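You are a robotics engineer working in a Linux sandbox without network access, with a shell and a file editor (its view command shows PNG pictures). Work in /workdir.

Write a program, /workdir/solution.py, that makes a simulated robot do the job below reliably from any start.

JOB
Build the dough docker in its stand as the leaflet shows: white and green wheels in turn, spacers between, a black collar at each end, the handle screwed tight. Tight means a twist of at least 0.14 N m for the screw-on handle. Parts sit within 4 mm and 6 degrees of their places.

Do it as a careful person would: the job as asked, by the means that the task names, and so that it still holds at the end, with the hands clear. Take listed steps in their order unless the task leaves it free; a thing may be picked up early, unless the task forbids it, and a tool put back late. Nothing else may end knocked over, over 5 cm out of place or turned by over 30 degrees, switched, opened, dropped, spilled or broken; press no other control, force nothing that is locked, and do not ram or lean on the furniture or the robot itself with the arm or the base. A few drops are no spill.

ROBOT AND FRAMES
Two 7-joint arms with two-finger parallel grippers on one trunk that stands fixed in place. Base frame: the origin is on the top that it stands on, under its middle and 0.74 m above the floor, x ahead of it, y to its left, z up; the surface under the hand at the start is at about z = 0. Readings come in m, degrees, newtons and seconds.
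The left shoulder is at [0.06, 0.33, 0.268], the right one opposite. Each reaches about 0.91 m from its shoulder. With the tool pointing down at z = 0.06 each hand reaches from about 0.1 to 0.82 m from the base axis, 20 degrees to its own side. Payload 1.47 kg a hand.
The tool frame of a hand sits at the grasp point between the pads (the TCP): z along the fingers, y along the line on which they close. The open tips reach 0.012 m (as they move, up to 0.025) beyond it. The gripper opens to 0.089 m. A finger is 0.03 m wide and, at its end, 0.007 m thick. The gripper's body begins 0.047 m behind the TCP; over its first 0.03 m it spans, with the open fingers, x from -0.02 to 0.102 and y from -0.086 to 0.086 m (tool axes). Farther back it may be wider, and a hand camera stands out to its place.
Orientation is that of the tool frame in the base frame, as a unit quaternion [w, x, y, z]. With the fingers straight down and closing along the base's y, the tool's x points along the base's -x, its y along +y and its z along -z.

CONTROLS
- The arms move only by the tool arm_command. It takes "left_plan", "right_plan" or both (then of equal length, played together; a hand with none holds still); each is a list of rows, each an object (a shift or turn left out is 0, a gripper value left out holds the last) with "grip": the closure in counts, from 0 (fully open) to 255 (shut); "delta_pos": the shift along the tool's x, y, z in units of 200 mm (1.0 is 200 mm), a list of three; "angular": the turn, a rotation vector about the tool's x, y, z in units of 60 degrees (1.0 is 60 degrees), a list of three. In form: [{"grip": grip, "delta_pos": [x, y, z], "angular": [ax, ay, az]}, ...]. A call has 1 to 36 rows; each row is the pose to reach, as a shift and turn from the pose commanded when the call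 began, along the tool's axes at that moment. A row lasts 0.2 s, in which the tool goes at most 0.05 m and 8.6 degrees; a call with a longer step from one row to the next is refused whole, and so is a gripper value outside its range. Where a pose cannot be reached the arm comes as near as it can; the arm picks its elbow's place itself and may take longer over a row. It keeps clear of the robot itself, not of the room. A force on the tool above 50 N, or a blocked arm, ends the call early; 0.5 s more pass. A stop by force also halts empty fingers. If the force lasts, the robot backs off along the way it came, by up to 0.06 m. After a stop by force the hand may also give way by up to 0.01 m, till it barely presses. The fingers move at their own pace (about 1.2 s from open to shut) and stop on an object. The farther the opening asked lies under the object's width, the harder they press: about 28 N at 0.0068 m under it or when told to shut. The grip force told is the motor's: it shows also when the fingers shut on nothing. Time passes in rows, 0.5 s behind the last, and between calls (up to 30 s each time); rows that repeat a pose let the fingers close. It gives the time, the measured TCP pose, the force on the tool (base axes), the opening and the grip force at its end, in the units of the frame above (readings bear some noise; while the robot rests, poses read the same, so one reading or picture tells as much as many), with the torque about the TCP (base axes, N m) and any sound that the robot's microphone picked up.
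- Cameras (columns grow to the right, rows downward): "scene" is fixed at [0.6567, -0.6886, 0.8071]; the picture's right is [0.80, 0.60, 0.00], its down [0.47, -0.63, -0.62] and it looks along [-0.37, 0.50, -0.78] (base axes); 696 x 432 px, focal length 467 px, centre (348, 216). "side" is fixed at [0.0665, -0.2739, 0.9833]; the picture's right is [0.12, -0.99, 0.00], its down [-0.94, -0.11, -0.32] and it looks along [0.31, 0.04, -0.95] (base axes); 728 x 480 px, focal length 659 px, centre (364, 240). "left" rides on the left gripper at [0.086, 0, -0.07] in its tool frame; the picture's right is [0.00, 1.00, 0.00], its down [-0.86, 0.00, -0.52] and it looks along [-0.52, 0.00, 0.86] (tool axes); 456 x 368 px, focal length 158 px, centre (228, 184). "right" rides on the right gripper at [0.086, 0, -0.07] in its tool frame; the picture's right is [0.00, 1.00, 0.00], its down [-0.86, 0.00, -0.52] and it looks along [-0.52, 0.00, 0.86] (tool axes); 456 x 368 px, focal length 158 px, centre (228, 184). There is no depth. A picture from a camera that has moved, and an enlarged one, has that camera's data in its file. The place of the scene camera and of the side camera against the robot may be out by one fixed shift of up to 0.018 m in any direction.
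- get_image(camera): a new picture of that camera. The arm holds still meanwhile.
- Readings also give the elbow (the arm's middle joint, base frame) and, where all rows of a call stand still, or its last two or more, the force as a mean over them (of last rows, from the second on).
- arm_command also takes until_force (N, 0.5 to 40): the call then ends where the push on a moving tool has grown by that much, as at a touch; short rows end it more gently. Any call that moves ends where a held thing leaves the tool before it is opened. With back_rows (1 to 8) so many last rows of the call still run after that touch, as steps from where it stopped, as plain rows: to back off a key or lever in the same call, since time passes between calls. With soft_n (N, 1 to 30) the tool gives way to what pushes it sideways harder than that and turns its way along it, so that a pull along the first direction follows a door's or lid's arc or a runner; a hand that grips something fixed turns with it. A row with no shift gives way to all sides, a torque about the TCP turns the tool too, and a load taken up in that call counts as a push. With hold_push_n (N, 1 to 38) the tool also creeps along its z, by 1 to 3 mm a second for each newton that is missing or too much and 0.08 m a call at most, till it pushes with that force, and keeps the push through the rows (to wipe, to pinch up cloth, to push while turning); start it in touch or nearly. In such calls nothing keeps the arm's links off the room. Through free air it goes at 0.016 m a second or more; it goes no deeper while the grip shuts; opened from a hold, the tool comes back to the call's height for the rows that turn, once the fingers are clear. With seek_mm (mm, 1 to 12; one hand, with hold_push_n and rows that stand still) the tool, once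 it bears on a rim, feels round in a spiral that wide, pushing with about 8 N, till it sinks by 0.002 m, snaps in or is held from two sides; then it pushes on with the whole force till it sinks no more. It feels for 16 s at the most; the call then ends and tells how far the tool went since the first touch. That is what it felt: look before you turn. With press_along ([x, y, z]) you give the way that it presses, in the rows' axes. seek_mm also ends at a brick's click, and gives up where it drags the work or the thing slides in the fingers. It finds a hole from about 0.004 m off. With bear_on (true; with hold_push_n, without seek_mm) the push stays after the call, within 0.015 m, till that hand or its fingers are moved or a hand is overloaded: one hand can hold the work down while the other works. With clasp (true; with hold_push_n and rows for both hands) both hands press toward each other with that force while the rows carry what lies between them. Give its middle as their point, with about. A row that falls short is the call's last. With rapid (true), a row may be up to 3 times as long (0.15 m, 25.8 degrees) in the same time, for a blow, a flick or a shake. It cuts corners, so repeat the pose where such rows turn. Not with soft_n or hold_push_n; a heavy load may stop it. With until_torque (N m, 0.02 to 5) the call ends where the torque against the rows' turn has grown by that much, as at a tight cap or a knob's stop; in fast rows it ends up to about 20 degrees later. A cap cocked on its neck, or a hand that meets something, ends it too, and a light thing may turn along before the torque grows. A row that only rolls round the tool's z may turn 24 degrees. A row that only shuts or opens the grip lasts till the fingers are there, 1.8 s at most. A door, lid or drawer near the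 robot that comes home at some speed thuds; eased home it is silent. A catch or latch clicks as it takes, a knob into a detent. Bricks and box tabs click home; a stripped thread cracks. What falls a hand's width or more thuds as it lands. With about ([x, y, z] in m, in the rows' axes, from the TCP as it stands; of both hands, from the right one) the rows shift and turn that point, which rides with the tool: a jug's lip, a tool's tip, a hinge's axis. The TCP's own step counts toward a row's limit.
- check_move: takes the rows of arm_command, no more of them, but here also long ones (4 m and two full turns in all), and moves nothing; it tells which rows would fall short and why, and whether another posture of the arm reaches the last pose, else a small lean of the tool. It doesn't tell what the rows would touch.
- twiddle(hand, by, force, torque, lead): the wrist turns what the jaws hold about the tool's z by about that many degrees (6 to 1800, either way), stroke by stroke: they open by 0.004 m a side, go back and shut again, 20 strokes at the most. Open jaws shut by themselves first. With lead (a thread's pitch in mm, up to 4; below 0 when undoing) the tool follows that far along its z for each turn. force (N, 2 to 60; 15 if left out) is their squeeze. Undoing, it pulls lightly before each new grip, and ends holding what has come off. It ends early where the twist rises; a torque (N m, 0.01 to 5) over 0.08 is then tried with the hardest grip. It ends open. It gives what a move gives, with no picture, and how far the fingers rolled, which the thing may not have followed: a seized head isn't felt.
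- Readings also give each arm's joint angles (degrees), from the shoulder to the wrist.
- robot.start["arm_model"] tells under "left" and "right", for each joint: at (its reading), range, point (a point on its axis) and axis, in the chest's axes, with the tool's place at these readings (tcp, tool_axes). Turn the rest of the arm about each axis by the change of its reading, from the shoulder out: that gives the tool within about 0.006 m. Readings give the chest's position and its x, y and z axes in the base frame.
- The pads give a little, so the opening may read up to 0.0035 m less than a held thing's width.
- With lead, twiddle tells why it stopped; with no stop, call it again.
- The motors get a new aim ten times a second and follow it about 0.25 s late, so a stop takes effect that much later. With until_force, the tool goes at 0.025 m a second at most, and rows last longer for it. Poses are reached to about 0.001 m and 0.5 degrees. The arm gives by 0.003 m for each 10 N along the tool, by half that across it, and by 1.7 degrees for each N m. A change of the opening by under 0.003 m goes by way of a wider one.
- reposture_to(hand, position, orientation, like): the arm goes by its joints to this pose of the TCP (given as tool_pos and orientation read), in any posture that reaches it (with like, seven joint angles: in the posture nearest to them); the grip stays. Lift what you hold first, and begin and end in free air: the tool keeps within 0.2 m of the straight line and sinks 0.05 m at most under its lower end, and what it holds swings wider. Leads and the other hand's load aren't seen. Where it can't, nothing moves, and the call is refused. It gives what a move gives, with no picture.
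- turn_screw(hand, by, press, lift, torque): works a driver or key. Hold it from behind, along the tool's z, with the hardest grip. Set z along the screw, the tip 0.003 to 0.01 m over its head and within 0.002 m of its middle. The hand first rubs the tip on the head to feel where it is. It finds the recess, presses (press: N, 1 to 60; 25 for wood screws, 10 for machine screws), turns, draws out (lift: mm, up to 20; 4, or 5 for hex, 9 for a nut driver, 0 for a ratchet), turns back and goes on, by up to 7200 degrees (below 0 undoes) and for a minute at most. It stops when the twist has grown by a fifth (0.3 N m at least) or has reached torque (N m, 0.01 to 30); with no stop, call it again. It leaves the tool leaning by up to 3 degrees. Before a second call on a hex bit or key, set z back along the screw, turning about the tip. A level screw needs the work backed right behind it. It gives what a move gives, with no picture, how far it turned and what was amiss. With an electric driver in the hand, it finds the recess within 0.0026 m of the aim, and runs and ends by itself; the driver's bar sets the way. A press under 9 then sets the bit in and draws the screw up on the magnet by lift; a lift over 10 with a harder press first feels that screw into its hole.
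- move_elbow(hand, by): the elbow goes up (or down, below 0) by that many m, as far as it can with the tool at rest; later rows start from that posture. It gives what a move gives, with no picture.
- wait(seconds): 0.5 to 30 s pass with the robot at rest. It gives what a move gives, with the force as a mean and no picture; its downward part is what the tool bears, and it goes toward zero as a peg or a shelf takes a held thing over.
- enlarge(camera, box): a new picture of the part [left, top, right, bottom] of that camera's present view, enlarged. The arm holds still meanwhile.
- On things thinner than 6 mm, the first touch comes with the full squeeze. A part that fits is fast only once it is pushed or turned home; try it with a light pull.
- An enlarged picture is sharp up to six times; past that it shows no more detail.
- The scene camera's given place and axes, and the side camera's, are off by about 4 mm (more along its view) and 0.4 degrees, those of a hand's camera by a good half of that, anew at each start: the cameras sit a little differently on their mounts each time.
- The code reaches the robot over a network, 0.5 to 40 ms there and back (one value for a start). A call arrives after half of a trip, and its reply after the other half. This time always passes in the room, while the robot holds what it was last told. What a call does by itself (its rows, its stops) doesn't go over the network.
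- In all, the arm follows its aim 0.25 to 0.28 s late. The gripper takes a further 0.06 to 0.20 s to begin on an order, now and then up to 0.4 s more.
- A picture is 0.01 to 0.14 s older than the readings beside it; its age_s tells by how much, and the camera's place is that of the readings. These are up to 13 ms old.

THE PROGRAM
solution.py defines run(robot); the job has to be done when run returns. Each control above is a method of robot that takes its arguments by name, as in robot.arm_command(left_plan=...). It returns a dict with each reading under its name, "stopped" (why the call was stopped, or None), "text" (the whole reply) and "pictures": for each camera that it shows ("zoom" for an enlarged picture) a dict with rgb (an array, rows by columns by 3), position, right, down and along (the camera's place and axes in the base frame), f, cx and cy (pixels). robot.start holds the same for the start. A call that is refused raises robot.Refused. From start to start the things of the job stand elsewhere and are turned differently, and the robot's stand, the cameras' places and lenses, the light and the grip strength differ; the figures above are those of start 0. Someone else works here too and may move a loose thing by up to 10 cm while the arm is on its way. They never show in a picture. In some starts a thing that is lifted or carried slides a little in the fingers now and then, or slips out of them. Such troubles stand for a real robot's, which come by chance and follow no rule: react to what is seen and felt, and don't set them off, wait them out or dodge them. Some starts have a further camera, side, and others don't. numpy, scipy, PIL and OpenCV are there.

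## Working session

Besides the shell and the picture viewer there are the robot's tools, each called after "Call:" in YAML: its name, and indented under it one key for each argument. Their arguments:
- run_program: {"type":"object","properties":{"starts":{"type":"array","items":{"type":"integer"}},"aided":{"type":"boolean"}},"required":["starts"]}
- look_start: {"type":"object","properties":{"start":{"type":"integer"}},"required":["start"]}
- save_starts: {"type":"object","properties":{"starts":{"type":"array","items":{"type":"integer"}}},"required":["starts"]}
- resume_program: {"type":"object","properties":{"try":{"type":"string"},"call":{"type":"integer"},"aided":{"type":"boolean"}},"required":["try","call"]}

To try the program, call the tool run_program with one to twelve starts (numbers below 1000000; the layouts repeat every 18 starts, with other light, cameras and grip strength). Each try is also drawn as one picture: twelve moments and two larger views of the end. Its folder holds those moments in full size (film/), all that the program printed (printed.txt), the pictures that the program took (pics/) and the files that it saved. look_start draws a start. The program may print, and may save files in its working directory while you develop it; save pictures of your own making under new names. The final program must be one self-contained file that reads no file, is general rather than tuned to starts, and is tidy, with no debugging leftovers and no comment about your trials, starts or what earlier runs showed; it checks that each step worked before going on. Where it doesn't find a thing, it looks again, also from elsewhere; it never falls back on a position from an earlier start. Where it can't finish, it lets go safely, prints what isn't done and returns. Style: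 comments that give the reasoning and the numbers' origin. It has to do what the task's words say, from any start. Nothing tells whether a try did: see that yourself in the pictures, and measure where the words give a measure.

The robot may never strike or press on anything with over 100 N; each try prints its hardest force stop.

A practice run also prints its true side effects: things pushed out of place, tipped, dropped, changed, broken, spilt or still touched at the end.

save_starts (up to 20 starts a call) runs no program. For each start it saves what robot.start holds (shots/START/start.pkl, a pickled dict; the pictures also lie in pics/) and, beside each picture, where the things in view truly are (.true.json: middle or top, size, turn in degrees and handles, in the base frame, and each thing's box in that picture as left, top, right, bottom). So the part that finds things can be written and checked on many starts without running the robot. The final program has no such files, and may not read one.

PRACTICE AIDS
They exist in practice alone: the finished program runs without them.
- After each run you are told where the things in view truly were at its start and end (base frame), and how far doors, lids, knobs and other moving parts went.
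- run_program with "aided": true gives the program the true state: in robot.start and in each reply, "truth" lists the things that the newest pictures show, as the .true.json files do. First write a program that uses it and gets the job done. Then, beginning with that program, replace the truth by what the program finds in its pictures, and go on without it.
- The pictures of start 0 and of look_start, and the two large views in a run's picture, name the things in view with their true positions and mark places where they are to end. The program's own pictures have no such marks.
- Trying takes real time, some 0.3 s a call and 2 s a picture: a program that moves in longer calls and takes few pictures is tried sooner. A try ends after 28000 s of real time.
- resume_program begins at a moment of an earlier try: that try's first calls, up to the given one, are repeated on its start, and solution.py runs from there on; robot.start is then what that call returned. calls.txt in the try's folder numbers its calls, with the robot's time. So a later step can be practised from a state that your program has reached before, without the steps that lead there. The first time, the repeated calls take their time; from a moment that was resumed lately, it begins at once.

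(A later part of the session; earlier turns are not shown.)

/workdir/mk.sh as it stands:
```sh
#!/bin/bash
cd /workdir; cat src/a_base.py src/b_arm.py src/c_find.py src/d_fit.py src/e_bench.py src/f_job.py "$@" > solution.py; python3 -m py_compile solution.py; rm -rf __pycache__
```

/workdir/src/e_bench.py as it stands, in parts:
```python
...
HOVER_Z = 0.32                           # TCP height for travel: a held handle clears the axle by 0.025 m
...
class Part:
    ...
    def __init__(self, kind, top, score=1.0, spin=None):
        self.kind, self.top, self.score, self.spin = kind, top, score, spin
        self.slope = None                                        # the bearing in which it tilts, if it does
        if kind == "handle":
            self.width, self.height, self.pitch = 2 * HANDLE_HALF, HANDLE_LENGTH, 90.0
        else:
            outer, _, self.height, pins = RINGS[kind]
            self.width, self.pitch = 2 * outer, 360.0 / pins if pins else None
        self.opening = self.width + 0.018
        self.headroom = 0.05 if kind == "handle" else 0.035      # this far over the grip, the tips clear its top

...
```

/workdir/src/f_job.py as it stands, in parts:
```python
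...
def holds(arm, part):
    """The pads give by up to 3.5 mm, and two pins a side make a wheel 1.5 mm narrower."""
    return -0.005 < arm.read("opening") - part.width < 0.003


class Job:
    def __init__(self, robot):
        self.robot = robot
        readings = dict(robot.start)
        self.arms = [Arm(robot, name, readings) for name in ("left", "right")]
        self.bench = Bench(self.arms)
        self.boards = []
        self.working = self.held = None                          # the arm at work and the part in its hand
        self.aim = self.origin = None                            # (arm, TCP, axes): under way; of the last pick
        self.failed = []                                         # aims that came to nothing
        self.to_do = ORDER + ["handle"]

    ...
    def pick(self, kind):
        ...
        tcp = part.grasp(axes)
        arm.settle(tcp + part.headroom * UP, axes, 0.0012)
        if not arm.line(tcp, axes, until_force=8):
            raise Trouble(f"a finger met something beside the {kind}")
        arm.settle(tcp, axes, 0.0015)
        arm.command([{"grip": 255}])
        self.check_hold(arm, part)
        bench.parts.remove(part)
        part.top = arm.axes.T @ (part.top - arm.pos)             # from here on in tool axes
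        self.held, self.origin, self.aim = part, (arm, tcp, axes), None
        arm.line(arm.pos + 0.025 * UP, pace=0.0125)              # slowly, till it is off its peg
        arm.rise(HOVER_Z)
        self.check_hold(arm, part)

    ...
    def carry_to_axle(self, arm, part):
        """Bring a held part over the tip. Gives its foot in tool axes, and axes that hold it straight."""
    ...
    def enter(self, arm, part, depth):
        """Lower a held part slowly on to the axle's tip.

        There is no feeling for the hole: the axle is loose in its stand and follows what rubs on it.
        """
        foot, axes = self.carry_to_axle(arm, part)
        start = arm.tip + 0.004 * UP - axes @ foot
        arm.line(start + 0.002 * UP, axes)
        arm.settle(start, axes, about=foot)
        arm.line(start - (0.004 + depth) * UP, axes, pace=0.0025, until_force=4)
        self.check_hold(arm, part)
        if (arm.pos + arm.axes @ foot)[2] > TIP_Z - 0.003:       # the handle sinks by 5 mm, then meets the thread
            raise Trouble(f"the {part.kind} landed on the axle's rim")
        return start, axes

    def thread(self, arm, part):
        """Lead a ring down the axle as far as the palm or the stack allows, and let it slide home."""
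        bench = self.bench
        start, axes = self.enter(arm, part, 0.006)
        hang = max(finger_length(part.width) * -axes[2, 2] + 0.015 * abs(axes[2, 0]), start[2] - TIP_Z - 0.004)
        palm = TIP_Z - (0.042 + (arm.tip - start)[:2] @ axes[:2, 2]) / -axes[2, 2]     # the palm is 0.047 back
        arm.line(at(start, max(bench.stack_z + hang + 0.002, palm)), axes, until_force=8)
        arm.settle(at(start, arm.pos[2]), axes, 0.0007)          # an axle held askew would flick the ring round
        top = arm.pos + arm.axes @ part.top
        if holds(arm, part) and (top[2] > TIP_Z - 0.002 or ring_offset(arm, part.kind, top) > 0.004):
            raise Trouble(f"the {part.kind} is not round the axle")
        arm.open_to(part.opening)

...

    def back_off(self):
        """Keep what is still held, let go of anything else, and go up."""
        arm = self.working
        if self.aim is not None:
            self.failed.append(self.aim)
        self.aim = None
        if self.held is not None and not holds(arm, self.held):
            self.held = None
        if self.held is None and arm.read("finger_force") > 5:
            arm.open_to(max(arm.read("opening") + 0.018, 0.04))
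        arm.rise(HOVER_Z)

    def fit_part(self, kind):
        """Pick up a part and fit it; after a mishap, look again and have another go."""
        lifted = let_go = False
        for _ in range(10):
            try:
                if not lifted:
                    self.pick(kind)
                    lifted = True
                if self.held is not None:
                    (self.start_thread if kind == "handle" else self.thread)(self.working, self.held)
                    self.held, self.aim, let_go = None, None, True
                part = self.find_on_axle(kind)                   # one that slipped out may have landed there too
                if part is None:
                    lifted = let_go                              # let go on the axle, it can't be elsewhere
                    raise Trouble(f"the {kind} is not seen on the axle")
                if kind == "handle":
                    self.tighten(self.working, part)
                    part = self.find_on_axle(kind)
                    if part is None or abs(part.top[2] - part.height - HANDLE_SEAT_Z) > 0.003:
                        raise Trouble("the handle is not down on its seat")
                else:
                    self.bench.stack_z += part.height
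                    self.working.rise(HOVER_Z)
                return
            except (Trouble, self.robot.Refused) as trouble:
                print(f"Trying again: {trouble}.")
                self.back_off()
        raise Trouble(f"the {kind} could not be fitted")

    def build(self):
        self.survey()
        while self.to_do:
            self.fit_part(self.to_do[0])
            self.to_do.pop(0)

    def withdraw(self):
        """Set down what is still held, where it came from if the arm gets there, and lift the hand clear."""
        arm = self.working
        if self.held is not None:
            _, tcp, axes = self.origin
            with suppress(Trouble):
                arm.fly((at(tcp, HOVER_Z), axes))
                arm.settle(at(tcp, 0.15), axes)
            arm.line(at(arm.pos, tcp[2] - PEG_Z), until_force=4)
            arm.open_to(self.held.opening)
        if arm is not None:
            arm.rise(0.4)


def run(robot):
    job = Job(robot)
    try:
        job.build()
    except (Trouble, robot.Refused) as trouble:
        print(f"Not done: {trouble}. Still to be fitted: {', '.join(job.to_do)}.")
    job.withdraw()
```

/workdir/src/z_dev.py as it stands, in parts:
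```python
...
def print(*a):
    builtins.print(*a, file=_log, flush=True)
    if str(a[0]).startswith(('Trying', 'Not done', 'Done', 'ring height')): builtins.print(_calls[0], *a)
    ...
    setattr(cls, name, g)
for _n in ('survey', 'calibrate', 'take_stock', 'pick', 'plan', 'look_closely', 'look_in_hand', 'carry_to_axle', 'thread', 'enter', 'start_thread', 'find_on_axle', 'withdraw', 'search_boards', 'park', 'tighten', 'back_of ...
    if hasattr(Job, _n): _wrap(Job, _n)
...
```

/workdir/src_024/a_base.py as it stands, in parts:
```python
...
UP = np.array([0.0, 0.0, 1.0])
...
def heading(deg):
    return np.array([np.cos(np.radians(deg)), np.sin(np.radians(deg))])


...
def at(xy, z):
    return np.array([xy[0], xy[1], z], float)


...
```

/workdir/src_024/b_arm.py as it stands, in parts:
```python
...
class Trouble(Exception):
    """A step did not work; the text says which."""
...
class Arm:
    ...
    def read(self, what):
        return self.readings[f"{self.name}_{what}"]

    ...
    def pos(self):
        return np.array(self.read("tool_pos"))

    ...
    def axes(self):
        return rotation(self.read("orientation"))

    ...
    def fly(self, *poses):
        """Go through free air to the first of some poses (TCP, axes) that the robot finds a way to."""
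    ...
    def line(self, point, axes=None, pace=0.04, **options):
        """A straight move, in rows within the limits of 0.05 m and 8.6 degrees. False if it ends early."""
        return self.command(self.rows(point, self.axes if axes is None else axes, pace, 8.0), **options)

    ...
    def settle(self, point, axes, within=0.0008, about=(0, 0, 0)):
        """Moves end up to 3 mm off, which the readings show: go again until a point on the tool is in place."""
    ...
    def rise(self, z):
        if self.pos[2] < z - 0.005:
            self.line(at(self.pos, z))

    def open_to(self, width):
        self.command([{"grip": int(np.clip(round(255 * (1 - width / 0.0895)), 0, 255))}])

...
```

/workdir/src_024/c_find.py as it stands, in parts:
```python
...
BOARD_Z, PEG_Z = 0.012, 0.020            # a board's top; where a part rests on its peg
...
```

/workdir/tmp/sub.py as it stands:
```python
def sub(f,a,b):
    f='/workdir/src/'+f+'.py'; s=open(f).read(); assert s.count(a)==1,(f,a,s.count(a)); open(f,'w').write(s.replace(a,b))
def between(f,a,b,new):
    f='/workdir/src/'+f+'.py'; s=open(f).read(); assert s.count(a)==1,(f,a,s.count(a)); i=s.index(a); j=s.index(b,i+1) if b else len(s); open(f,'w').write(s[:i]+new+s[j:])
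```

```bash
cd /workdir; sed -n 735,806p runs/023_start144/log.txt | cut -c1-150; grep "tip" runs/023_start144/log.txt; ls runs/023_start144 | grep -v state_; cat tmp/an.py | head -50
```

```text
384 arm_comma r 460.1 [0.5661, -0.274, 0.1249] F [-0.3, -0.2, -0.2] T -0.01 w 0.0416  
385 enlarge right pic#86
   fit [ 0.5657 -0.2735  0.095 ] d [-0.8  0.2  0. ] spin 63.3 tilt 0.0 score 0.58 0.1s
   fit [ 0.5639 -0.2761  0.087 ] d [-0.6 -1.2  0. ] spin 61.9 tilt 0.0 score 0.39 0.1s
   fit [ 0.5634 -0.282   0.075 ] d [ 1.9 -5.2  0. ] spin 62.3 tilt 0.0 score 0.39 0.0s
386 arm_comma r 461.1 [0.5664, -0.2739, 0.1253] F [-0.2, 0.1, 0.6] T -0.01 w 0.0416  
387 arm_comma r 463.6 [0.5661, -0.2735, 0.0748] F [0.1, 0.4, 0.6] T 0.0 w 0.0416  
388 arm_comma r 464.9 [0.5656, -0.2735, 0.0747] F [-0.5, -0.3, 0.1] T -0.02 w 0.0237  
389 arm_comma r 466.1 [0.5668, -0.2731, 0.1002] F [-0.5, 0.1, -0.5] T 0.0 w 0.0237  
390 arm_comma r 468.0 [0.5646, -0.2743, 0.3195] F [-0.2, 0.2, -0.8] T 0.01 w 0.0237  
>> start_thread right handle
>> enter right handle 0.011
>> carry_to_axle right handle
391 reposture r 469.9 [0.3398, -0.2268, 0.3197] F [0.1, -0.2, -0.6] T 0.01 w 0.0237 [19.5, -35.6, 0.6, 133.5, 0.3, 82.0, -0.3] 
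392 enlarge right pic#87
   fit [ 0.3384 -0.2278  0.3395] d [-1.4 -1.1 -0.5] spin -180.4 tilt 2.0 score 0.64 0.8s
393 arm_comma r 471.4 [0.3422, -0.2251, 0.301] F [0.6, 0.6, -0.6] T 0.02 w 0.0237  
394 arm_comma r 472.2 [0.3414, -0.225, 0.298] F [-0.5, 0.5, 0.1] T -0.03 w 0.0237  
395 arm_comma r 473.6 [0.3411, -0.225, 0.2934] F [0.7, -0.1, 0.0] T 0.01 w 0.0237  ["stopped in row 4 (right hand): the force on the tool changed by a
396 arm_comma r 490.7 [0.3468, -0.2232, 0.2935] F [-0.2, 0.6, 8.0] T -0.03 w 0.0237  ['the right tool went since the first touch: [0.0055, 0.0016, 0.0
!! TROUBLE enter the handle did not go on the axle
!! TROUBLE start_thread the handle did not go on the axle
Trying again: the handle did not go on the axle.
>> back_off
397 arm_comma r 491.4 [0.3438, -0.2248, 0.3146] F [0.4, 0.5, 0.1] T 0.0 w 0.0237  
>> start_thread right handle
>> enter right handle 0.011
>> carry_to_axle right handle
398 reposture r 492.2 [0.3411, -0.2253, 0.3202] F [-0.5, -0.6, -0.8] T -0.04 w 0.0237 [18.9, -35.3, 1.1, 133.3, 0.6, 81.9, -0.5] 
399 enlarge right pic#88
   fit [ 0.3394 -0.2263  0.34  ] d [-0.3  0.   0. ] spin -180.4 tilt 2.0 score 0.63 0.6s
400 arm_comma r 493.6 [0.3432, -0.2249, 0.2995] F [0.3, -0.3, -0.1] T -0.01 w 0.0237  
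401 arm_comma r 494.4 [0.3411, -0.2253, 0.2981] F [0.0, 1.1, 0.0] T -0.01 w 0.0237  
402 arm_comma r 495.9 [0.3415, -0.226, 0.2935] F [-0.1, -0.7, 0.9] T -0.01 w 0.0237  ["stopped in row 5 (right hand): the force on the tool changed by
403 arm_comma r 513.0 [0.3448, -0.2305, 0.2935] F [-0.3, 0.4, 7.3] T 0.0 w 0.0237  ['the right tool went since the first touch: [0.0023, -0.0048, 0.00
!! TROUBLE enter the handle did not go on the axle
!! TROUBLE start_thread the handle did not go on the axle
Trying again: the handle did not go on the axle.
>> back_off
404 arm_comma r 513.7 [0.3439, -0.2297, 0.3159] F [0.0, -0.8, -0.8] T -0.01 w 0.0237  
>> start_thread right handle
>> enter right handle 0.011
>> carry_to_axle right handle
405 reposture r 514.5 [0.3417, -0.2253, 0.3202] F [-0.3, 0.8, -0.3] T 0.02 w 0.0237 [18.4, -35.2, 1.5, 133.2, 0.9, 81.9, -0.8] 
406 enlarge right pic#89
   fit [ 0.3401 -0.2265  0.34  ] d [ 0.1 -0.2  0. ] spin -179.8 tilt 2.0 score 0.63 0.7s
407 arm_comma r 516.0 [0.3409, -0.2269, 0.3003] F [0.0, 0.7, -0.1] T 0.0 w 0.0237  
408 arm_comma r 516.7 [0.3411, -0.2243, 0.2977] F [0.1, 0.1, -1.0] T -0.03 w 0.0237  
409 arm_comma r 517.4 [0.3424, -0.2254, 0.2975] F [0.4, 0.1, 0.2] T -0.02 w 0.0237  
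410 arm_comma r 518.9 [0.3428, -0.2238, 0.2933] F [0.1, 0.0, 0.7] T 0.01 w 0.0237  ["stopped in row 4 (right hand): the force on the tool changed by a
411 arm_comma r 536.0 [0.348, -0.2226, 0.2935] F [-0.4, -0.2, 6.8] T 0.02 w 0.0237  ['the right tool went since the first touch: [0.0047, 0.001, 0.000
!! TROUBLE enter the handle did not go on the axle
!! TROUBLE start_thread the handle did not go on the axle
Trying again: the handle did not go on the axle.
>> back_off
412 arm_comma r 536.7 [0.348, -0.2235, 0.3154] F [-0.5, 0.4, -0.7] T -0.03 w 0.0237  
>> start_thread right handle
>> enter right handle 0.011
>> carry_to_axle right handle
413 reposture r 537.5 [0.3419, -0.2254, 0.3198] F [0.8, -0.7, -0.4] T -0.01 w 0.0237 [19.1, -35.1, 0.9, 133.2, 0.5, 81.8, -0.5] 
414 enlarge right pic#90
   fit [ 0.3417 -0.2259  0.3401] d [1.5 0.7 0.5] spin -179.8 tilt 0.8 score 0.64 0.6s
415 arm_comma r 538.9 [0.3392, -0.2256, 0.2999] F [0.1, -0.1, 0.0] T 0.0 w 0.0237  
416 arm_comma r 539.6 [0.3404, -0.2254, 0.2975] F [0.4, 0.0, -0.7] T 0.0 w 0.0237  
417 arm_comma r 541.3 [0.3415, -0.2265, 0.2887] F [-0.9, -0.5, 0.6] T -0.03 w 0.0237  ["stopped in row 6 (right hand): the force on the tool changed b
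418 arm_comma r 544.2 [0.3397, -0.2273, 0.2885] F [-1.1, 0.6, -3.3] T -0.01 w 0.0237  
419 arm_comma r 545.4 [0.3402, -0.2271, 0.2889] F [-0.2, 0.8, -0.1] T 0.04 w 0.044  
>> find_on_axle handle
420 arm_comma r 546.3 [0.3405, -0.2266, 0.3585] F [-0.4, -0.2, 0.4] T 0.0 w 0.044  
421 enlarge right pic#91
   fit [ 0.3395 -0.2244  0.3045] d [-0.7  2.1  0. ] spin -69.1 tilt 0.0 score 0.47 0.2s
   ring top 0.30755695307884356 expected 0.3045
   tip [ 0.3401 -0.2265  0.239 ] shift [ 0.6791 -2.8106 -0.9471]
calls.txt
film
film.png
log.txt
pics
printed.txt
solution.py
import sys,re,glob,numpy as np
def nums(s): return [float(x) for x in re.findall(r'-?\d+\.?\d*(?:e-?\d+)?',s)]
for f in sorted(glob.glob(f'/workdir/runs/{sys.argv[1]}_*/log.txt')):
    L=open(f).read().split('\n'); big=[]; thud=0; tops=[]; low=[]; moved=[]; tight=''; F=0
    for i,l in enumerate(L):
        if l.startswith('>> carry_to_axle'):
            for m in L[i+1:i+9]:
                if m.startswith('   fit'):
                    d=nums(m.split(' d ')[1].split(']')[0]); t=float(m.split('tilt ')[1].split()[0])
                    if np.linalg.norm(d)>3.5 or t>4: big.append(f'{l.split()[-1]}{d} t{t}')
                    break
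        if 'heard' in l: thud+=1
        if l.startswith('   ring top'): v=nums(l); tops.append(round((v[0]-v[1])*1000,1))
        if l.startswith('>> tighten'): tight=' '.join(m.split(' T ')[1].split()[0] for m in L[-9:-3] if ' T ' in m)
        if ' F [' in l: F=max(F,np.linalg.norm(nums(l.split(' F [')[1].split(']')[0])))
    print(f.split('/')[-2],'thud',thud,'tops',(min(tops),max(tops)) if tops else '','Fmax %.0f'%F,'T',tight,big)
```

```bash
cd /workdir; for d in runs/023_* runs/024_* runs/026_*; do grep -A9 ">> carry_to_axle .* handle" $d/log.txt | grep -E "fit|reposture|stopped" | cut -c1-95 | sed "s/^/${d:5} /" | awk '{printf "%s | ", $0} END {print ""}' | sed 's/F \[[^|]*|/|/g; s/0[0-9][0-9]_start[0-9]* //2g' | cut -c1-260; grep "   tip" $d/log.txt | head -1; done; cat tmp/pic.py
```

```text
023_start144 391 reposture r 469.9 [0.3398, -0.2268, 0.3197] |    fit [ 0.3384 -0.2278  0.3395] d [-1.4 -1.1 -0.5] spin -180.4 tilt 2.0 score 0.64 0.8s | 395 arm_comma r 473.6 [0.3411, -0.225, 0.2934] | 398 reposture r 492.2 [0.3411, -0.2253, 0.3202] |    fit 
   tip [ 0.3401 -0.2265  0.239 ] shift [ 0.6791 -2.8106 -0.9471]
023_start148 377 reposture r 450.4 [0.2309, -0.0501, 0.3206] |    fit [ 0.2304 -0.053   0.3402] d [-0.1 -2.8 -0.2] spin -180.2 tilt 0.8 score 0.63 0.6s | 381 arm_comma r 454.3 [0.2305, -0.0462, 0.2894] | 
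   tip [ 0.2306 -0.0506  0.239 ] shift [ 2.9263 -1.659  -3.6913]
023_start152 392 reposture r 467.9 [0.3399, -0.226, 0.3196] |    fit [ 0.3384 -0.2269  0.341 ] d [-1.2 -0.6  1.2] spin 180.8 tilt 2.0 score 0.66 0.7s | 396 arm_comma r 471.9 [0.3422, -0.2254, 0.2891] | 
   tip [ 0.3401 -0.2262  0.239 ] shift [ 0.8586  0.3457 -1.6617]
023_start157 356 reposture r 424.8 [0.3386, -0.2256, 0.3205] |    fit [ 0.3373 -0.2253  0.3399] d [-1.7 -0.1 -0.6] spin -180.2 tilt 0.8 score 0.66 0.8s | 360 arm_comma r 428.8 [0.341, -0.2264, 0.2892] | 
   tip [ 0.3394 -0.2254  0.239 ] shift [-1.5726 -1.8977  2.6558]
024_start162 369 reposture r 455.5 [0.3381, -0.225, 0.3199] |    fit [ 0.3364 -0.2254  0.3393] d [-2.6 -0.3  0. ] spin -178.6 tilt 2.0 score 0.62 1.1s | 373 arm_comma r 459.6 [0.3387, -0.2269, 0.2894] | 
   tip [ 0.3394 -0.2256  0.239 ] shift [-0.1709 -1.1994 -1.9241]
024_start163 357 reposture r 436.7 [0.34, -0.227, 0.3194] |    fit [ 0.3403 -0.2261  0.339 ] d [ 0.3 -0.3 -0.3] spin 178.8 tilt 0.0 score 0.60 1.3s | 361 arm_comma r 441.6 [0.3401, -0.2256, 0.2893] | 
   tip [ 0.3398 -0.2254  0.239 ] shift [-2.6954  1.1161  2.1448]
024_start164 379 reposture l 453.6 [0.3397, 0.1566, 0.3197] |    fit [0.3396 0.157  0.3401] d [ 0.1  1.2 -0.3] spin -178.2 tilt 0.8 score 0.61 1.0s | 385 arm_comma l 459.8 [0.3381, 0.1557, 0.2884] | 
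   tip [0.339  0.1565 0.239 ] shift [-0.7803  0.3949  0.158 ]
024_start165 377 reposture l 453.9 [0.3408, 0.1559, 0.3195] |    fit [0.3395 0.1568 0.3375] d [-0.5  1.  -0.4] spin -180.4 tilt 0.0 score 0.62 1.9s | 381 arm_comma l 458.1 [0.3413, 0.1538, 0.2907] | 
   tip [0.3398 0.1553 0.239 ] shift [0.7029 0.2894 4.886 ]
024_start166 381 reposture r 461.2 [0.2285, -0.0501, 0.3197] |    fit [ 0.2277 -0.0524  0.3381] d [-1.6 -3.  -0.8] spin 180.6 tilt 2.0 score 0.62 1.0s | 385 arm_comma r 465.6 [0.2295, -0.0513, 0.2896] | 
   tip [ 0.23   -0.0504  0.239 ] shift [0.703  0.6165 1.857 ]
024_start167 371 reposture r 455.7 [0.3396, -0.2253, 0.3202] |    fit [ 0.3372 -0.2257  0.3397] d [-2.1 -0.8 -0.3] spin -180.0 tilt 2.0 score 0.66 0.9s | 375 arm_comma r 459.9 [0.34, -0.2259, 0.2889] | 
   tip [ 0.3401 -0.2257  0.239 ] shift [-0.5799 -0.9407 -0.173 ]
024_start168 364 reposture r 449.7 [0.3392, -0.2271, 0.3199] |    fit [ 0.3401 -0.2279  0.3402] d [ 0.2 -0.9  0.3] spin 180.0 tilt 0.0 score 0.63 0.9s | 
   tip [ 0.34  -0.227  0.239] shift [-1.2639  0.4994  2.6062]
024_start169 388 reposture r 465.4 [0.3407, -0.2258, 0.32] |    fit [ 0.3369 -0.2278  0.3394] d [-3.  -0.8 -0.3] spin -180.4 tilt 2.0 score 0.65 0.9s | 393 arm_comma r 470.3 [0.3417, -0.2266, 0.2894] | 
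   tip [ 0.3401 -0.2273  0.239 ] shift [-1.8026 -2.2451  3.7492]
024_start170 380 reposture r 454.3 [0.3397, -0.2246, 0.3198] |    fit [ 0.3361 -0.2254  0.3385] d [-3.3 -0.4 -0.7] spin 179.8 tilt 2.0 score 0.67 1.0s | 384 arm_comma r 458.4 [0.3405, -0.2249, 0.2896] | 
   tip [ 0.3396 -0.2251  0.239 ] shift [-0.6431  0.9075  2.9921]
026_start1 466 reposture r 579.5 [0.339, -0.2257, 0.32] |    fit [ 0.3391 -0.2253  0.341 ] d [-0.2  0.7  0.8] spin 180.2 tilt 0.0 score 0.62 0.9s | 470 arm_comma r 583.5 [0.3401, -0.2264, 0.2889] | 
   tip [ 0.3399 -0.2257  0.239 ] shift [-0.8347  3.3406 -2.0438]

   tip [0.3391 0.1545 0.239 ] shift [-2.3893  1.6183  2.8325]
026_start3 480 reposture l 595.8 [0.3392, 0.1559, 0.3201] |    fit [0.3376 0.1565 0.3409] d [-0.9 -0.1  1. ] spin 180.4 tilt 0.8 score 0.65 0.8s | 484 arm_comma l 599.9 [0.3399, 0.156, 0.2895] | 
   tip [0.3386 0.1561 0.239 ] shift [ 2.2317  0.2026 -4.0175]

   tip [ 0.3399 -0.2252  0.239 ] shift [-1.4968  1.7024  3.89  ]
import sys,glob
def pic(run,n):
    fs=sorted(f for f in glob.glob(f'/workdir/runs/{run}/pics/*.png') if not f.split('/')[-1].startswith('000'))
    return fs[n-1]
if __name__=='__main__': print(*[pic(a.split(':')[0],int(a.split(':')[1])) for a in sys.argv[1:]])
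```

```bash
cd /workdir; n=$(grep -n ">> thread" runs/026_start5/log.txt | tail -1 | cut -d: -f1); sed -n "$((n-14)),$((n+50))p" runs/026_start5/log.txt | cut -c1-170; tail -5 runs/026_start5/log.txt | cut -c1-200; cat runs/026_start5/printed.txt | tail -12
```

```text
   fit [ 0.2105 -0.1803  0.0171] d [ 0.6 -2.  -3.9] spin 0.0 tilt 4.8 score 0.32 0.8s
   fit [ 0.207  -0.171   0.0235] d [-2.9  7.4  2.5] spin 0.0 tilt 2.0 score 0.33 0.9s
   fit [ 0.2068 -0.1707  0.0249] d [-3.1  7.6  3.9] spin 0.0 tilt 8.0 score 0.38 0.8s
   fit [ 0.2066 -0.1703  0.0278] d [-3.3  8.   6.8] spin 0.0 tilt 44.4 score 0.42 0.8s
   fit [ 0.207  -0.1711  0.0243] d [-2.9  7.2  3.3] spin 0.0 tilt 5.2 score 0.34 0.8s
>> plan spacer
   plan right [ 0.2029 -0.164   0.0433] roll 251 lean 20
517 check_move every row is in reach
518 arm_comma r 715.7 [0.2025, -0.1659, 0.136] F [-0.2, 0.1, 0.0] T 0.0 w 0.0398  
519 arm_comma r 718.6 [0.2035, -0.1641, 0.0769] F [-0.6, 0.6, 0.3] T 0.0 w 0.0398  
520 arm_comma r 720.4 [0.2031, -0.1626, 0.0433] F [-0.6, -0.6, -0.3] T 0.03 w 0.0398  
521 arm_comma r 721.8 [0.203, -0.1625, 0.0432] F [0.6, 0.8, 0.5] T -0.02 w 0.0201  
522 arm_comma r 722.7 [0.2022, -0.164, 0.0699] F [-0.7, -0.2, 0.5] T -0.01 w 0.0201  
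523 arm_comma r 724.7 [0.2026, -0.1648, 0.3195] F [0.4, -0.8, 0.1] T 0.01 w 0.0201  
>> thread right spacer
>> enter right spacer 0.006
>> carry_to_axle right spacer
524 reposture r 726.0 [0.3385, -0.2169, 0.3199] F [-0.3, -0.7, 0.8] T -0.01 w 0.0201 [36.5, -30.4, 0.5, 130.7, -18.4, 87.7, -66.2] 
>> look_in_hand right spacer
525 enlarge right pic#101
   fit [ 0.345  -0.2394  0.2954] d [  5.1 -14.   -9. ] spin 0.0 tilt 22.8 score 0.38 1.2s
   fit [ 0.3423 -0.2289  0.3015] d [ 2.5 -3.5 -3. ] spin 0.0 tilt 34.0 score 0.39 6.2s
526 reposture r 734.4 [0.3392, -0.2244, 0.3197] F [-0.9, 0.4, 0.4] T 0.0 w 0.0201 [16.0, -46.7, -0.2, 143.5, 6.9, 71.3, -30.7] 
>> look_in_hand right spacer
527 enlarge right pic#102
   fit [ 0.3346 -0.2285  0.2849] d [ -4.9  -3.5 -12.5] spin 0.0 tilt 8.4 score 0.44 0.7s
528 reposture r 736.0 [0.348, -0.2173, 0.3202] F [-0.4, 0.0, 1.1] T -0.03 w 0.0201 [19.3, -37.6, 0.1, 135.9, 2.7, 76.9, -26.1] 
>> look_in_hand right spacer
529 enlarge right pic#103
   fit [ 0.3396 -0.2253  0.2857] d [-0.2 -0.5 -0.9] spin 0.0 tilt 0.8 score 0.42 0.8s
   fit [ 0.3425 -0.2221  0.2862] d [ 2.8  2.7 -0.5] spin 0.0 tilt 37.2 score 0.42 6.1s
530 arm_comma r 743.6 [0.3486, -0.2173, 0.2881] F [0.9, 0.1, -0.8] T 0.01 w 0.0201  
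531 arm_comma r 744.3 [0.3476, -0.2177, 0.2859] F [0.0, -0.6, 0.1] T 0.04 w 0.0201  
532 arm_comma r 745.1 [0.3492, -0.2165, 0.2868] F [0.2, -1.3, -0.2] T 0.01 w 0.0201  
533 arm_comma r 745.8 [0.348, -0.2163, 0.2869] F [0.0, -1.0, -0.2] T 0.01 w 0.0201  
534 arm_comma r 746.6 [0.3478, -0.2163, 0.2856] F [-0.2, 1.0, 0.3] T -0.02 w 0.0201  
535 arm_comma r 747.9 [0.348, -0.2176, 0.2775] F [0.6, -0.2, -0.2] T -0.01 w 0.0201  
536 arm_comma r 749.5 [0.3487, -0.2171, 0.2621] F [0.9, -0.1, 1.0] T -0.01 w 0.0201  ["stopped in row 1 (right hand): the force on the tool changed by as much as was aske
537 enlarge right pic#104
   fit [ 0.3424 -0.2228  0.2276] d [1.9 2.2 0. ] spin 0.0 tilt 0.0 score 0.36 0.1s
538 arm_comma r 750.8 [0.3487, -0.2182, 0.2624] F [-0.3, 0.4, -0.8] T -0.01 w 0.0396  
>> find_on_axle spacer
539 enlarge right pic#105
   fit [ 0.3389 -0.2266  0.204 ] d [-0.9 -1.4  0. ] spin 0.0 tilt 0.0 score 0.18 0.1s
540 arm_comma r 751.9 [0.3485, -0.2163, 0.3186] F [-0.1, -0.9, -0.6] T -0.01 w 0.0396  
541 reposture r 754.2 [0.3399, -0.2249, 0.3202] F [0.5, 0.4, -0.3] T -0.02 w 0.0396 [18.8, -35.5, 1.3, 133.3, 0.7, 82.1, 59.4] 
542 enlarge right pic#106
   fit [ 0.339  -0.2244  0.204 ] d [-0.8  0.8  0. ] spin 0.0 tilt 0.0 score 0.24 0.1s
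543 reposture r 757.5 [0.3399, -0.2249, 0.3198] F [-0.3, -0.3, 0.3] T 0.02 w 0.0396 [21.7, -35.5, -0.8, 133.5, -0.4, 81.9, -59.5] 
544 enlarge right pic#107
   fit [ 0.3418 -0.2268  0.204 ] d [ 2.  -1.6  0. ] spin 0.0 tilt 0.0 score 0.23 0.1s
545 reposture r 759.5 [0.3402, -0.2252, 0.3197] F [-1.0, 0.6, -0.9] T -0.04 w 0.0396 [20.1, -35.4, 0.4, 133.4, 0.1, 82.0, -0.2] 
546 enlarge right pic#108
   fit [ 0.3337 -0.2262  0.204 ] d [-6.2 -1.   0. ] spin 0.0 tilt 0.0 score 0.29 0.1s
   on axle None
Trying again: the spacer is not seen on the axle.
>> back_off
>> find_on_axle spacer
547 enlarge right pic#109
   fit [ 0.3336 -0.2262  0.204 ] d [-6.3 -1.   0. ] spin 0.0 tilt 0.0 score 0.30 0.1s
548 reposture r 761.7 [0.3395, -0.2251, 0.3194] F [-1.1, -1.0, 0.0] T -0.03 w 0.0396 [18.7, -35.5, 1.4, 133.5, 0.8, 82.0, 59.1] 
549 enlarge right pic#110
   fit [ 0.3391 -0.2238  0.204 ] d [-0.7  1.4  0. ] spin 0.0 tilt 0.0 score 0.25 0.2s
550 reposture r 764.9 [0.3399, -0.2253, 0.3198] F [-0.5, 0.1, -0.5] T 0.01 w 0.0396 [20.9, -35.5, -0.3, 133.4, -0.2, 82.0, -59.9] 
551 enlarge right pic#111
Trying again: the spacer is not seen on the axle.
>> back_off
Not done: the spacer could not be fitted. Still to be fitted: spacer, white, collar, handle.
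>> withdraw
561 arm_comma r 775.4 [0.3403, -0.2244, 0.3989] F [-0.3, 0.2, 0.2] T -0.01 w 0.0396  
313 Trying again: the spacer is not seen clearly from close by.
415 Trying again: a finger met something beside the spacer.
423 Trying again: the spacer is not seen clearly from close by.
439 Trying again: the spacer is not in the hand.
465 Trying again: the spacer is not seen clearly from close by.
472 Trying again: the spacer is no longer where it was.
488 Trying again: the spacer is not in the hand.
506 Trying again: the spacer is not in the hand.
546 Trying again: the spacer is not seen on the axle.
553 Trying again: the spacer is not seen on the axle.
560 Trying again: the spacer is not seen on the axle.
560 Not done: the spacer could not be fitted. Still to be fitted: spacer, white, collar, handle.
```

```bash
cd /workdir; cp -r src src_026; cat > tmp/e1.py <<'EOF'
from sub import *
sub('e_bench','''        self.slope = None                                        # the bearing in which it tilts, if it does
''','''        self.slope = None                                        # the bearing in which it tilts, if it does
        self.misses = 0                                          # goes at the axle that failed with this grip
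''')
sub('f_job','''        self.aim = self.origin = None                            # (arm, TCP, axes): under way; of the last pick
''','''        self.origin = None                                       # where that part's top was, and the hand's axes
        self.aim = None                                          # (arm, TCP, axes) of the go that is under way
''')
sub('f_job','''        part.top = arm.axes.T @ (part.top - arm.pos)             # from here on in tool axes
        self.held, self.origin, self.aim = part, (arm, tcp, axes), None
''','''        self.held, self.origin, self.aim = part, (part.top, axes), None
        part.top = arm.axes.T @ (part.top - arm.pos)             # from here on in tool axes
''')
sub('f_job','''        start = arm.tip + 0.004 * UP - axes @ foot
''','''        nudge = 0.001 * heading(120 * part.misses) * (part.misses > 1)     # two misses: the aim itself may be off
        start = arm.tip + at(nudge, 0.004) - axes @ foot
''')
sub('f_job','''        arm.line(at(start, max(bench.stack_z + hang + 0.002, palm)), axes, until_force=8)
''','''        lowest = max(bench.stack_z + hang + 0.002, palm)
        arm.line(at(start, lowest), axes, until_force=8)
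        if holds(arm, part) and arm.pos[2] > lowest + 0.005:
            raise Trouble(f"the {part.kind} does not slide down the axle")
''')
between('f_job','''    def back_off(self):''','''    def fit_part(''','''    def set_down(self):
        """Put the held part back where it came from, feeling for what it comes to rest on."""
        arm, part, (top, axes) = self.working, self.held, self.origin
        tcp = top - axes @ part.top
        arm.rise(HOVER_Z)
        arm.fly((at(tcp, HOVER_Z), axes))
        arm.line(tcp + 0.04 * UP, axes)
        arm.settle(tcp + 0.02 * UP, axes)
        arm.line(tcp - PEG_Z * UP, axes, pace=0.0025, until_force=4)
        arm.open_to(part.opening)
        self.held = None

    def back_off(self):
        """Let go of all but a part that is being carried, and go up. Five misses with one grip call for a new one."""
        arm = self.working
        if self.aim is not None:
            self.failed.append(self.aim)
        self.aim = None
        if self.held is not None and holds(arm, self.held):
            self.held.misses += 1
            if self.held.misses >= 5:
                self.set_down()
        else:
            self.held = None
            if arm.read("finger_force") > 5:
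                arm.open_to(max(arm.read("opening") + 0.018, 0.04))
        arm.rise(HOVER_Z)

''')
sub('f_job','''        lifted = let_go = False
        for _ in range(10):''','''        lifted = let_go = False
        for _ in range(14):''')
between('f_job','''    def withdraw(self):''',None,'''    def withdraw(self):
        """Set down what is still held, right where the hand is if need be, and lift the hand clear."""
        arm = self.working
        if self.held is not None:
            with suppress(Trouble, self.robot.Refused):
                self.set_down()
        if self.held is not None:
            arm.line(at(arm.pos, 0), until_force=4)
            arm.open_to(self.held.opening)
        if arm is not None:
            arm.rise(0.4)


def run(robot):
    job = Job(robot)
    try:
        job.build()
        print("Done: the docker is built and its handle is tight.")
    except (Trouble, robot.Refused) as trouble:
        print(f"Not done: {trouble}. Still to be fitted: {', '.join(job.to_do)}.")
    with suppress(robot.Refused):
        job.withdraw()
''')
EOF
cd tmp && python3 e1.py && cd .. && cat > src/y_miss.py <<'EOF'

_enter = Job.enter; _seen = {}
def _missing(self, arm, part, depth):
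    key = (part.kind, len(self.to_do))
    if key in (('collar', 16), ('white', 15), ('spacer', 14), ('handle', 1)):
        _seen[key] = _seen.get(key, 0) + 1
        if _seen[key] <= (5 if key[0] != 'spacer' else 3):
            self.carry_to_axle(arm, part)
            raise Trouble('FORCED miss ' + part.kind)
    return _enter(self, arm, part, depth)
Job.enter = _missing
EOF
sed -i "s/'tighten', 'back_off')/'tighten', 'back_off', 'set_down')/" src/z_dev.py; ./mk.sh src/z_dev.py src/y_miss.py; awk 'length>120 {print FILENAME": "FNR": "length}' src/[a-f]_*.py
```

```text
src/b_arm.py: 164: 121
src/f_job.py: 8: 121
```

Call:
run_program:
  starts: [9,10,11]

```text
start 9: the program ran to its end; ended at 712 s after 554 calls; force stops 0; side effects: none; picture: runs/027_start9/film.png
truly, at the start (base frame, m): end collar middle [0.11, -0.035, 0.025], turned -151.0 degrees; fine pin wheel middle [0.504, 0.171, 0.025], turned -136.0 degrees; spacer middle [0.161, -0.007, 0.025], turned -137.0 degrees; coarse pin wheel middle [0.318, -0.104, 0.025], turned -130.0 degrees; spacer middle [0.212, 0.021, 0.025], turned -123.0 degrees; fine pin wheel middle [0.434, 0.12, 0.025], turned -108.0 degrees; spacer middle [0.263, 0.049, 0.025], turned -109.0 degrees; coarse pin wheel middle [0.2, -0.069, 0.025], turned -102.0 degrees; spacer middle [0.412, 0.302, 0.025], turned -87.0 degrees; fine pin wheel middle [0.452, 0.241, 0.025], turned -80.0 degrees; spacer middle [0.365, 0.268, 0.025], turned -73.0 degrees; coarse pin wheel middle [0.276, -0.027, 0.025], turned -74.0 degrees; spacer middle [0.318, 0.233, 0.025], turned -59.0 degrees; fine pin wheel middle [0.382, 0.189, 0.025], turned -52.0 degrees; end collar middle [0.458, 0.337, 0.025], turned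 -45.0 degrees; screw-on handle middle [0.242, -0.146, 0.058], turned -151.0 degrees
truly, at the end (base frame, m): end collar middle [0.304, 0.12, 0.085], turned -72.0 degrees; fine pin wheel middle [0.304, 0.12, 0.208], turned -162.0 degrees; spacer middle [0.304, 0.12, 0.179], turned -130.0 degrees; coarse pin wheel middle [0.304, 0.12, 0.189], turned -103.0 degrees; spacer middle [0.304, 0.121, 0.142], turned -112.0 degrees; fine pin wheel middle [0.304, 0.121, 0.095], turned 106.0 degrees; spacer middle [0.304, 0.12, 0.123], turned -93.0 degrees; coarse pin wheel middle [0.304, 0.12, 0.151], turned -69.0 degrees; spacer middle [0.304, 0.12, 0.198], turned -95.0 degrees; fine pin wheel middle [0.304, 0.12, 0.17], turned -68.0 degrees; spacer middle [0.304, 0.12, 0.161], turned -86.0 degrees; coarse pin wheel middle [0.304, 0.12, 0.114], turned -104.0 degrees; spacer middle [0.304, 0.12, 0.104], turned -5.0 degrees; fine pin wheel middle [0.304, 0.12, 0.132], turned -49.0 degrees; end collar middle [0.304, 0.12, 0.218], turned -47.0 degrees; screw-on handle middle [0.304, 0.12, 0.264], turned -134.0 degrees
35 Trying again: FORCED miss collar.
37 Trying again: FORCED miss collar.
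39 Trying again: FORCED miss collar.
41 Trying again: FORCED miss collar.
43 Trying again: FORCED miss collar.
56 Trying again: the collar is not seen on the axle.
90 Trying again: FORCED miss white.
92 Trying again: FORCED miss white.
94 Trying again: FORCED miss white.
96 Trying again: FORCED miss white.
98 Trying again: FORCED miss white.
112 Trying again: the white is not seen on the axle.
148 Trying again: FORCED miss spacer.
150 Trying again: FORCED miss spacer.
152 Trying again: FORCED miss spacer.
444 Trying again: FORCED miss handle.
446 Trying again: FORCED miss handle.
448 Trying again: FORCED miss handle.
450 Trying again: FORCED miss handle.
452 Trying again: FORCED miss handle.
465 Trying again: the handle is not seen on the axle.
553 Done: the docker is built and its handle is tight.

start 10: the program ran to its end; ended at 745 s after 583 calls; force stops 0; side effects: none; picture: runs/027_start10/film.png
truly, at the start (base frame, m): end collar middle [0.137, -0.013, 0.025], turned -143.0 degrees; fine pin wheel middle [0.596, 0.167, 0.025], turned -132.0 degrees; spacer middle [0.184, 0.022, 0.025], turned -129.0 degrees; coarse pin wheel middle [0.352, -0.053, 0.025], turned -122.0 degrees; spacer middle [0.23, 0.056, 0.025], turned -115.0 degrees; fine pin wheel middle [0.53, 0.111, 0.025], turned -104.0 degrees; spacer middle [0.277, 0.091, 0.025], turned -101.0 degrees; coarse pin wheel middle [0.23, -0.035, 0.025], turned -94.0 degrees; spacer middle [0.495, 0.292, 0.025], turned -83.0 degrees; fine pin wheel middle [0.539, 0.234, 0.025], turned -76.0 degrees; spacer middle [0.451, 0.254, 0.025], turned -69.0 degrees; coarse pin wheel middle [0.3, 0.017, 0.025], turned -66.0 degrees; spacer middle [0.407, 0.216, 0.025], turned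 -55.0 degrees; fine pin wheel middle [0.473, 0.177, 0.025], turned -48.0 degrees; end collar middle [0.539, 0.329, 0.025], turned -41.0 degrees; screw-on handle middle [0.282, -0.104, 0.058], turned -143.0 degrees
truly, at the end (base frame, m): end collar middle [0.34, 0.156, 0.218], turned -148.0 degrees; fine pin wheel middle [0.34, 0.156, 0.208], turned -138.0 degrees; spacer middle [0.339, 0.155, 0.179], turned -129.0 degrees; coarse pin wheel middle [0.339, 0.155, 0.151], turned -105.0 degrees; spacer middle [0.339, 0.156, 0.142], turned -117.0 degrees; fine pin wheel middle [0.34, 0.156, 0.095], turned 18.0 degrees; spacer middle [0.339, 0.156, 0.123], turned -95.0 degrees; coarse pin wheel middle [0.34, 0.156, 0.189], turned -69.0 degrees; spacer middle [0.339, 0.156, 0.198], turned -84.0 degrees; fine pin wheel middle [0.339, 0.156, 0.17], turned -72.0 degrees; spacer middle [0.34, 0.155, 0.161], turned -81.0 degrees; coarse pin wheel middle [0.34, 0.155, 0.114], turned -102.0 degrees; spacer middle [0.339, 0.156, 0.104], turned -131.0 degrees; fine pin wheel middle [0.34, 0.156, 0.132], turned -50.0 degrees; end collar middle [0.339, 0.156, 0.085], turned -97.0 degrees; screw-on handle middle [0.339, 0.156, 0.264], turned -125.0 degrees
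41 Trying again: FORCED miss collar.
43 Trying again: FORCED miss collar.
45 Trying again: FORCED miss collar.
47 Trying again: FORCED miss collar.
49 Trying again: FORCED miss collar.
62 Trying again: the collar is not seen on the axle.
100 Trying again: FORCED miss white.
102 Trying again: FORCED miss white.
104 Trying again: FORCED miss white.
106 Trying again: FORCED miss white.
108 Trying again: FORCED miss white.
122 Trying again: the white is not seen on the axle.
156 Trying again: FORCED miss spacer.
158 Trying again: FORCED miss spacer.
160 Trying again: FORCED miss spacer.
472 Trying again: FORCED miss handle.
474 Trying again: FORCED miss handle.
476 Trying again: FORCED miss handle.
478 Trying again: FORCED miss handle.
480 Trying again: FORCED miss handle.
494 Trying again: the handle is not seen on the axle.
582 Done: the docker is built and its handle is tight.

start 11: the program ran to its end; ended at 762 s after 594 calls; force stops 0; side effects: none; picture: runs/027_start11/film.png
truly, at the start (base frame, m): end collar middle [0.135, -0.072, 0.025], turned -124.0 degrees; fine pin wheel middle [0.568, 0.27, 0.025], turned -132.0 degrees; spacer middle [0.168, -0.024, 0.025], turned -110.0 degrees; coarse pin wheel middle [0.351, -0.039, 0.025], turned -103.0 degrees; spacer middle [0.2, 0.024, 0.025], turned -96.0 degrees; fine pin wheel middle [0.502, 0.212, 0.025], turned -104.0 degrees; spacer middle [0.233, 0.072, 0.025], turned -82.0 degrees; coarse pin wheel middle [0.23, -0.062, 0.025], turned -75.0 degrees; spacer middle [0.465, 0.392, 0.025], turned -83.0 degrees; fine pin wheel middle [0.51, 0.335, 0.025], turned -76.0 degrees; spacer middle [0.421, 0.354, 0.025], turned -69.0 degrees; coarse pin wheel middle [0.279, 0.01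, 0.025], turned -47.0 degrees; spacer middle [0.378, 0.316, 0.025], turned -55.0 degrees; fine pin wheel middle [0.445, 0.278, 0.025], turned -48.0 degrees; end collar middle [0.508, 0.431, 0.025], turned -41.0 degrees; screw-on handle middle [0.302, -0.111, 0.058], turned -124.0 degrees
truly, at the end (base frame, m): end collar middle [0.34, 0.155, 0.218], turned -124.0 degrees; fine pin wheel middle [0.34, 0.155, 0.208], turned -138.0 degrees; spacer middle [0.34, 0.156, 0.179], turned -100.0 degrees; coarse pin wheel middle [0.34, 0.156, 0.151], turned -103.0 degrees; spacer middle [0.339, 0.156, 0.142], turned -92.0 degrees; fine pin wheel middle [0.339, 0.155, 0.095], turned 110.0 degrees; spacer middle [0.34, 0.155, 0.104], turned 53.0 degrees; coarse pin wheel middle [0.339, 0.155, 0.189], turned -104.0 degrees; spacer middle [0.34, 0.156, 0.198], turned -86.0 degrees; fine pin wheel middle [0.339, 0.156, 0.17], turned -72.0 degrees; spacer middle [0.34, 0.156, 0.161], turned -83.0 degrees; coarse pin wheel middle [0.34, 0.155, 0.114], turned -34.0 degrees; spacer middle [0.339, 0.155, 0.123], turned -79.0 degrees; fine pin wheel middle [0.339, 0.155, 0.132], turned -47.0 degrees; end collar middle [0.339, 0.156, 0.085], turned -10.0 degrees; screw-on handle middle [0.339, 0.156, 0.264], turned -125.0 degrees
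33 Trying again: FORCED miss collar.
35 Trying again: FORCED miss collar.
37 Trying again: FORCED miss collar.
39 Trying again: FORCED miss collar.
41 Trying again: FORCED miss collar.
54 Trying again: the collar is not seen on the axle.
94 Trying again: FORCED miss white.
96 Trying again: FORCED miss white.
98 Trying again: FORCED miss white.
100 Trying again: FORCED miss white.
102 Trying again: FORCED miss white.
117 Trying again: the white is not seen on the axle.
157 Trying again: FORCED miss spacer.
159 Trying again: FORCED miss spacer.
161 Trying again: FORCED miss spacer.
476 Trying again: FORCED miss handle.
478 Trying again: FORCED miss handle.
480 Trying again: FORCED miss handle.
482 Trying again: FORCED miss handle.
484 Trying again: FORCED miss handle.
499 Trying again: the handle is not seen on the axle.
593 Done: the docker is built and its handle is tight.
```

```bash
cd /workdir; ls runs | tail -3; python3 tmp/an.py 027; for s in 9 11; do grep -A8 ">> set_down" runs/027_start$s/log.txt | grep -v "^>>\|^--" | cut -c1-110 | awk 'NR%7==5 || NR%7==6'; done; tail -32 src/f_job.py
```

```text
027_start10
027_start11
027_start9
027_start10 thud 1 tops (-16.4, 2.5) Fmax 4 T -0.03 []
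027_start11 thud 1 tops (-20.6, 2.5) Fmax 2 T -0.01 []
027_start9 thud 1 tops (-16.8, 2.3) Fmax 3 T 0.0 []
48 arm_comma l 62.2 [0.459, 0.3361, 0.0414] F [0.5, 0.3, -0.3] T 0.01 w 0.0479  
49 arm_comma l 64.1 [0.4574, 0.3364, 0.3191] F [0.5, -0.2, -0.2] T 0.0 w 0.0479  
103 arm_comma l 135.8 [0.3817, 0.1874, 0.0384] F [-0.7, 0.8, 0.2] T 0.0 w 0.0544  ["stopped in row 11 (left ha
104 arm_comma l 137.1 [0.3817, 0.1874, 0.0383] F [0.4, 0.0, -0.6] T -0.03 w 0.0724  
457 arm_comma l 568.5 [0.2424, -0.147, 0.0749] F [0.1, 0.5, -0.6] T -0.04 w 0.0423  
458 arm_comma l 570.4 [0.2434, -0.1468, 0.3207] F [-0.4, -0.5, 0.6] T 0.0 w 0.0423  
46 arm_comma l 63.9 [0.1377, -0.0708, 0.0411] F [0.1, 0.9, 0.2] T 0.0 w 0.048  
47 arm_comma l 65.9 [0.1381, -0.0716, 0.3189] F [-0.4, -0.3, -0.5] T -0.02 w 0.048  
107 arm_comma l 138.5 [0.4424, 0.2775, 0.0581] F [0.1, 0.3, 0.1] T -0.01 w 0.0545  
108 arm_comma l 141.2 [0.4434, 0.2774, 0.0383] F [-0.7, 0.5, 0.4] T -0.02 w 0.0545  ["stopped in row 11 (left 
488 arm_comma l 604.2 [0.3019, -0.1107, 0.0947] F [0.4, 0.0, -0.7] T 0.03 w 0.0243  
489 arm_comma l 604.9 [0.3028, -0.111, 0.0948] F [-0.5, 0.3, -0.3] T -0.03 w 0.0243  
                print(f"Trying again: {trouble}.")
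                self.back_off()
        raise Trouble(f"the {kind} could not be fitted")

    def build(self):
        self.survey()
        while self.to_do:
            self.fit_part(self.to_do[0])
            self.to_do.pop(0)

    def withdraw(self):
        """Set down what is still held, right where the hand is if need be, and lift the hand clear."""
        arm = self.working
        if self.held is not None:
            with suppress(Trouble, self.robot.Refused):
                self.set_down()
        if self.held is not None:
            arm.line(at(arm.pos, 0), until_force=4)
            arm.open_to(self.held.opening)
        if arm is not None:
            arm.rise(0.4)


def run(robot):
    job = Job(robot)
    try:
        job.build()
        print("Done: the docker is built and its handle is tight.")
    except (Trouble, robot.Refused) as trouble:
        print(f"Not done: {trouble}. Still to be fitted: {', '.join(job.to_do)}.")
    with suppress(robot.Refused):
        job.withdraw()
```

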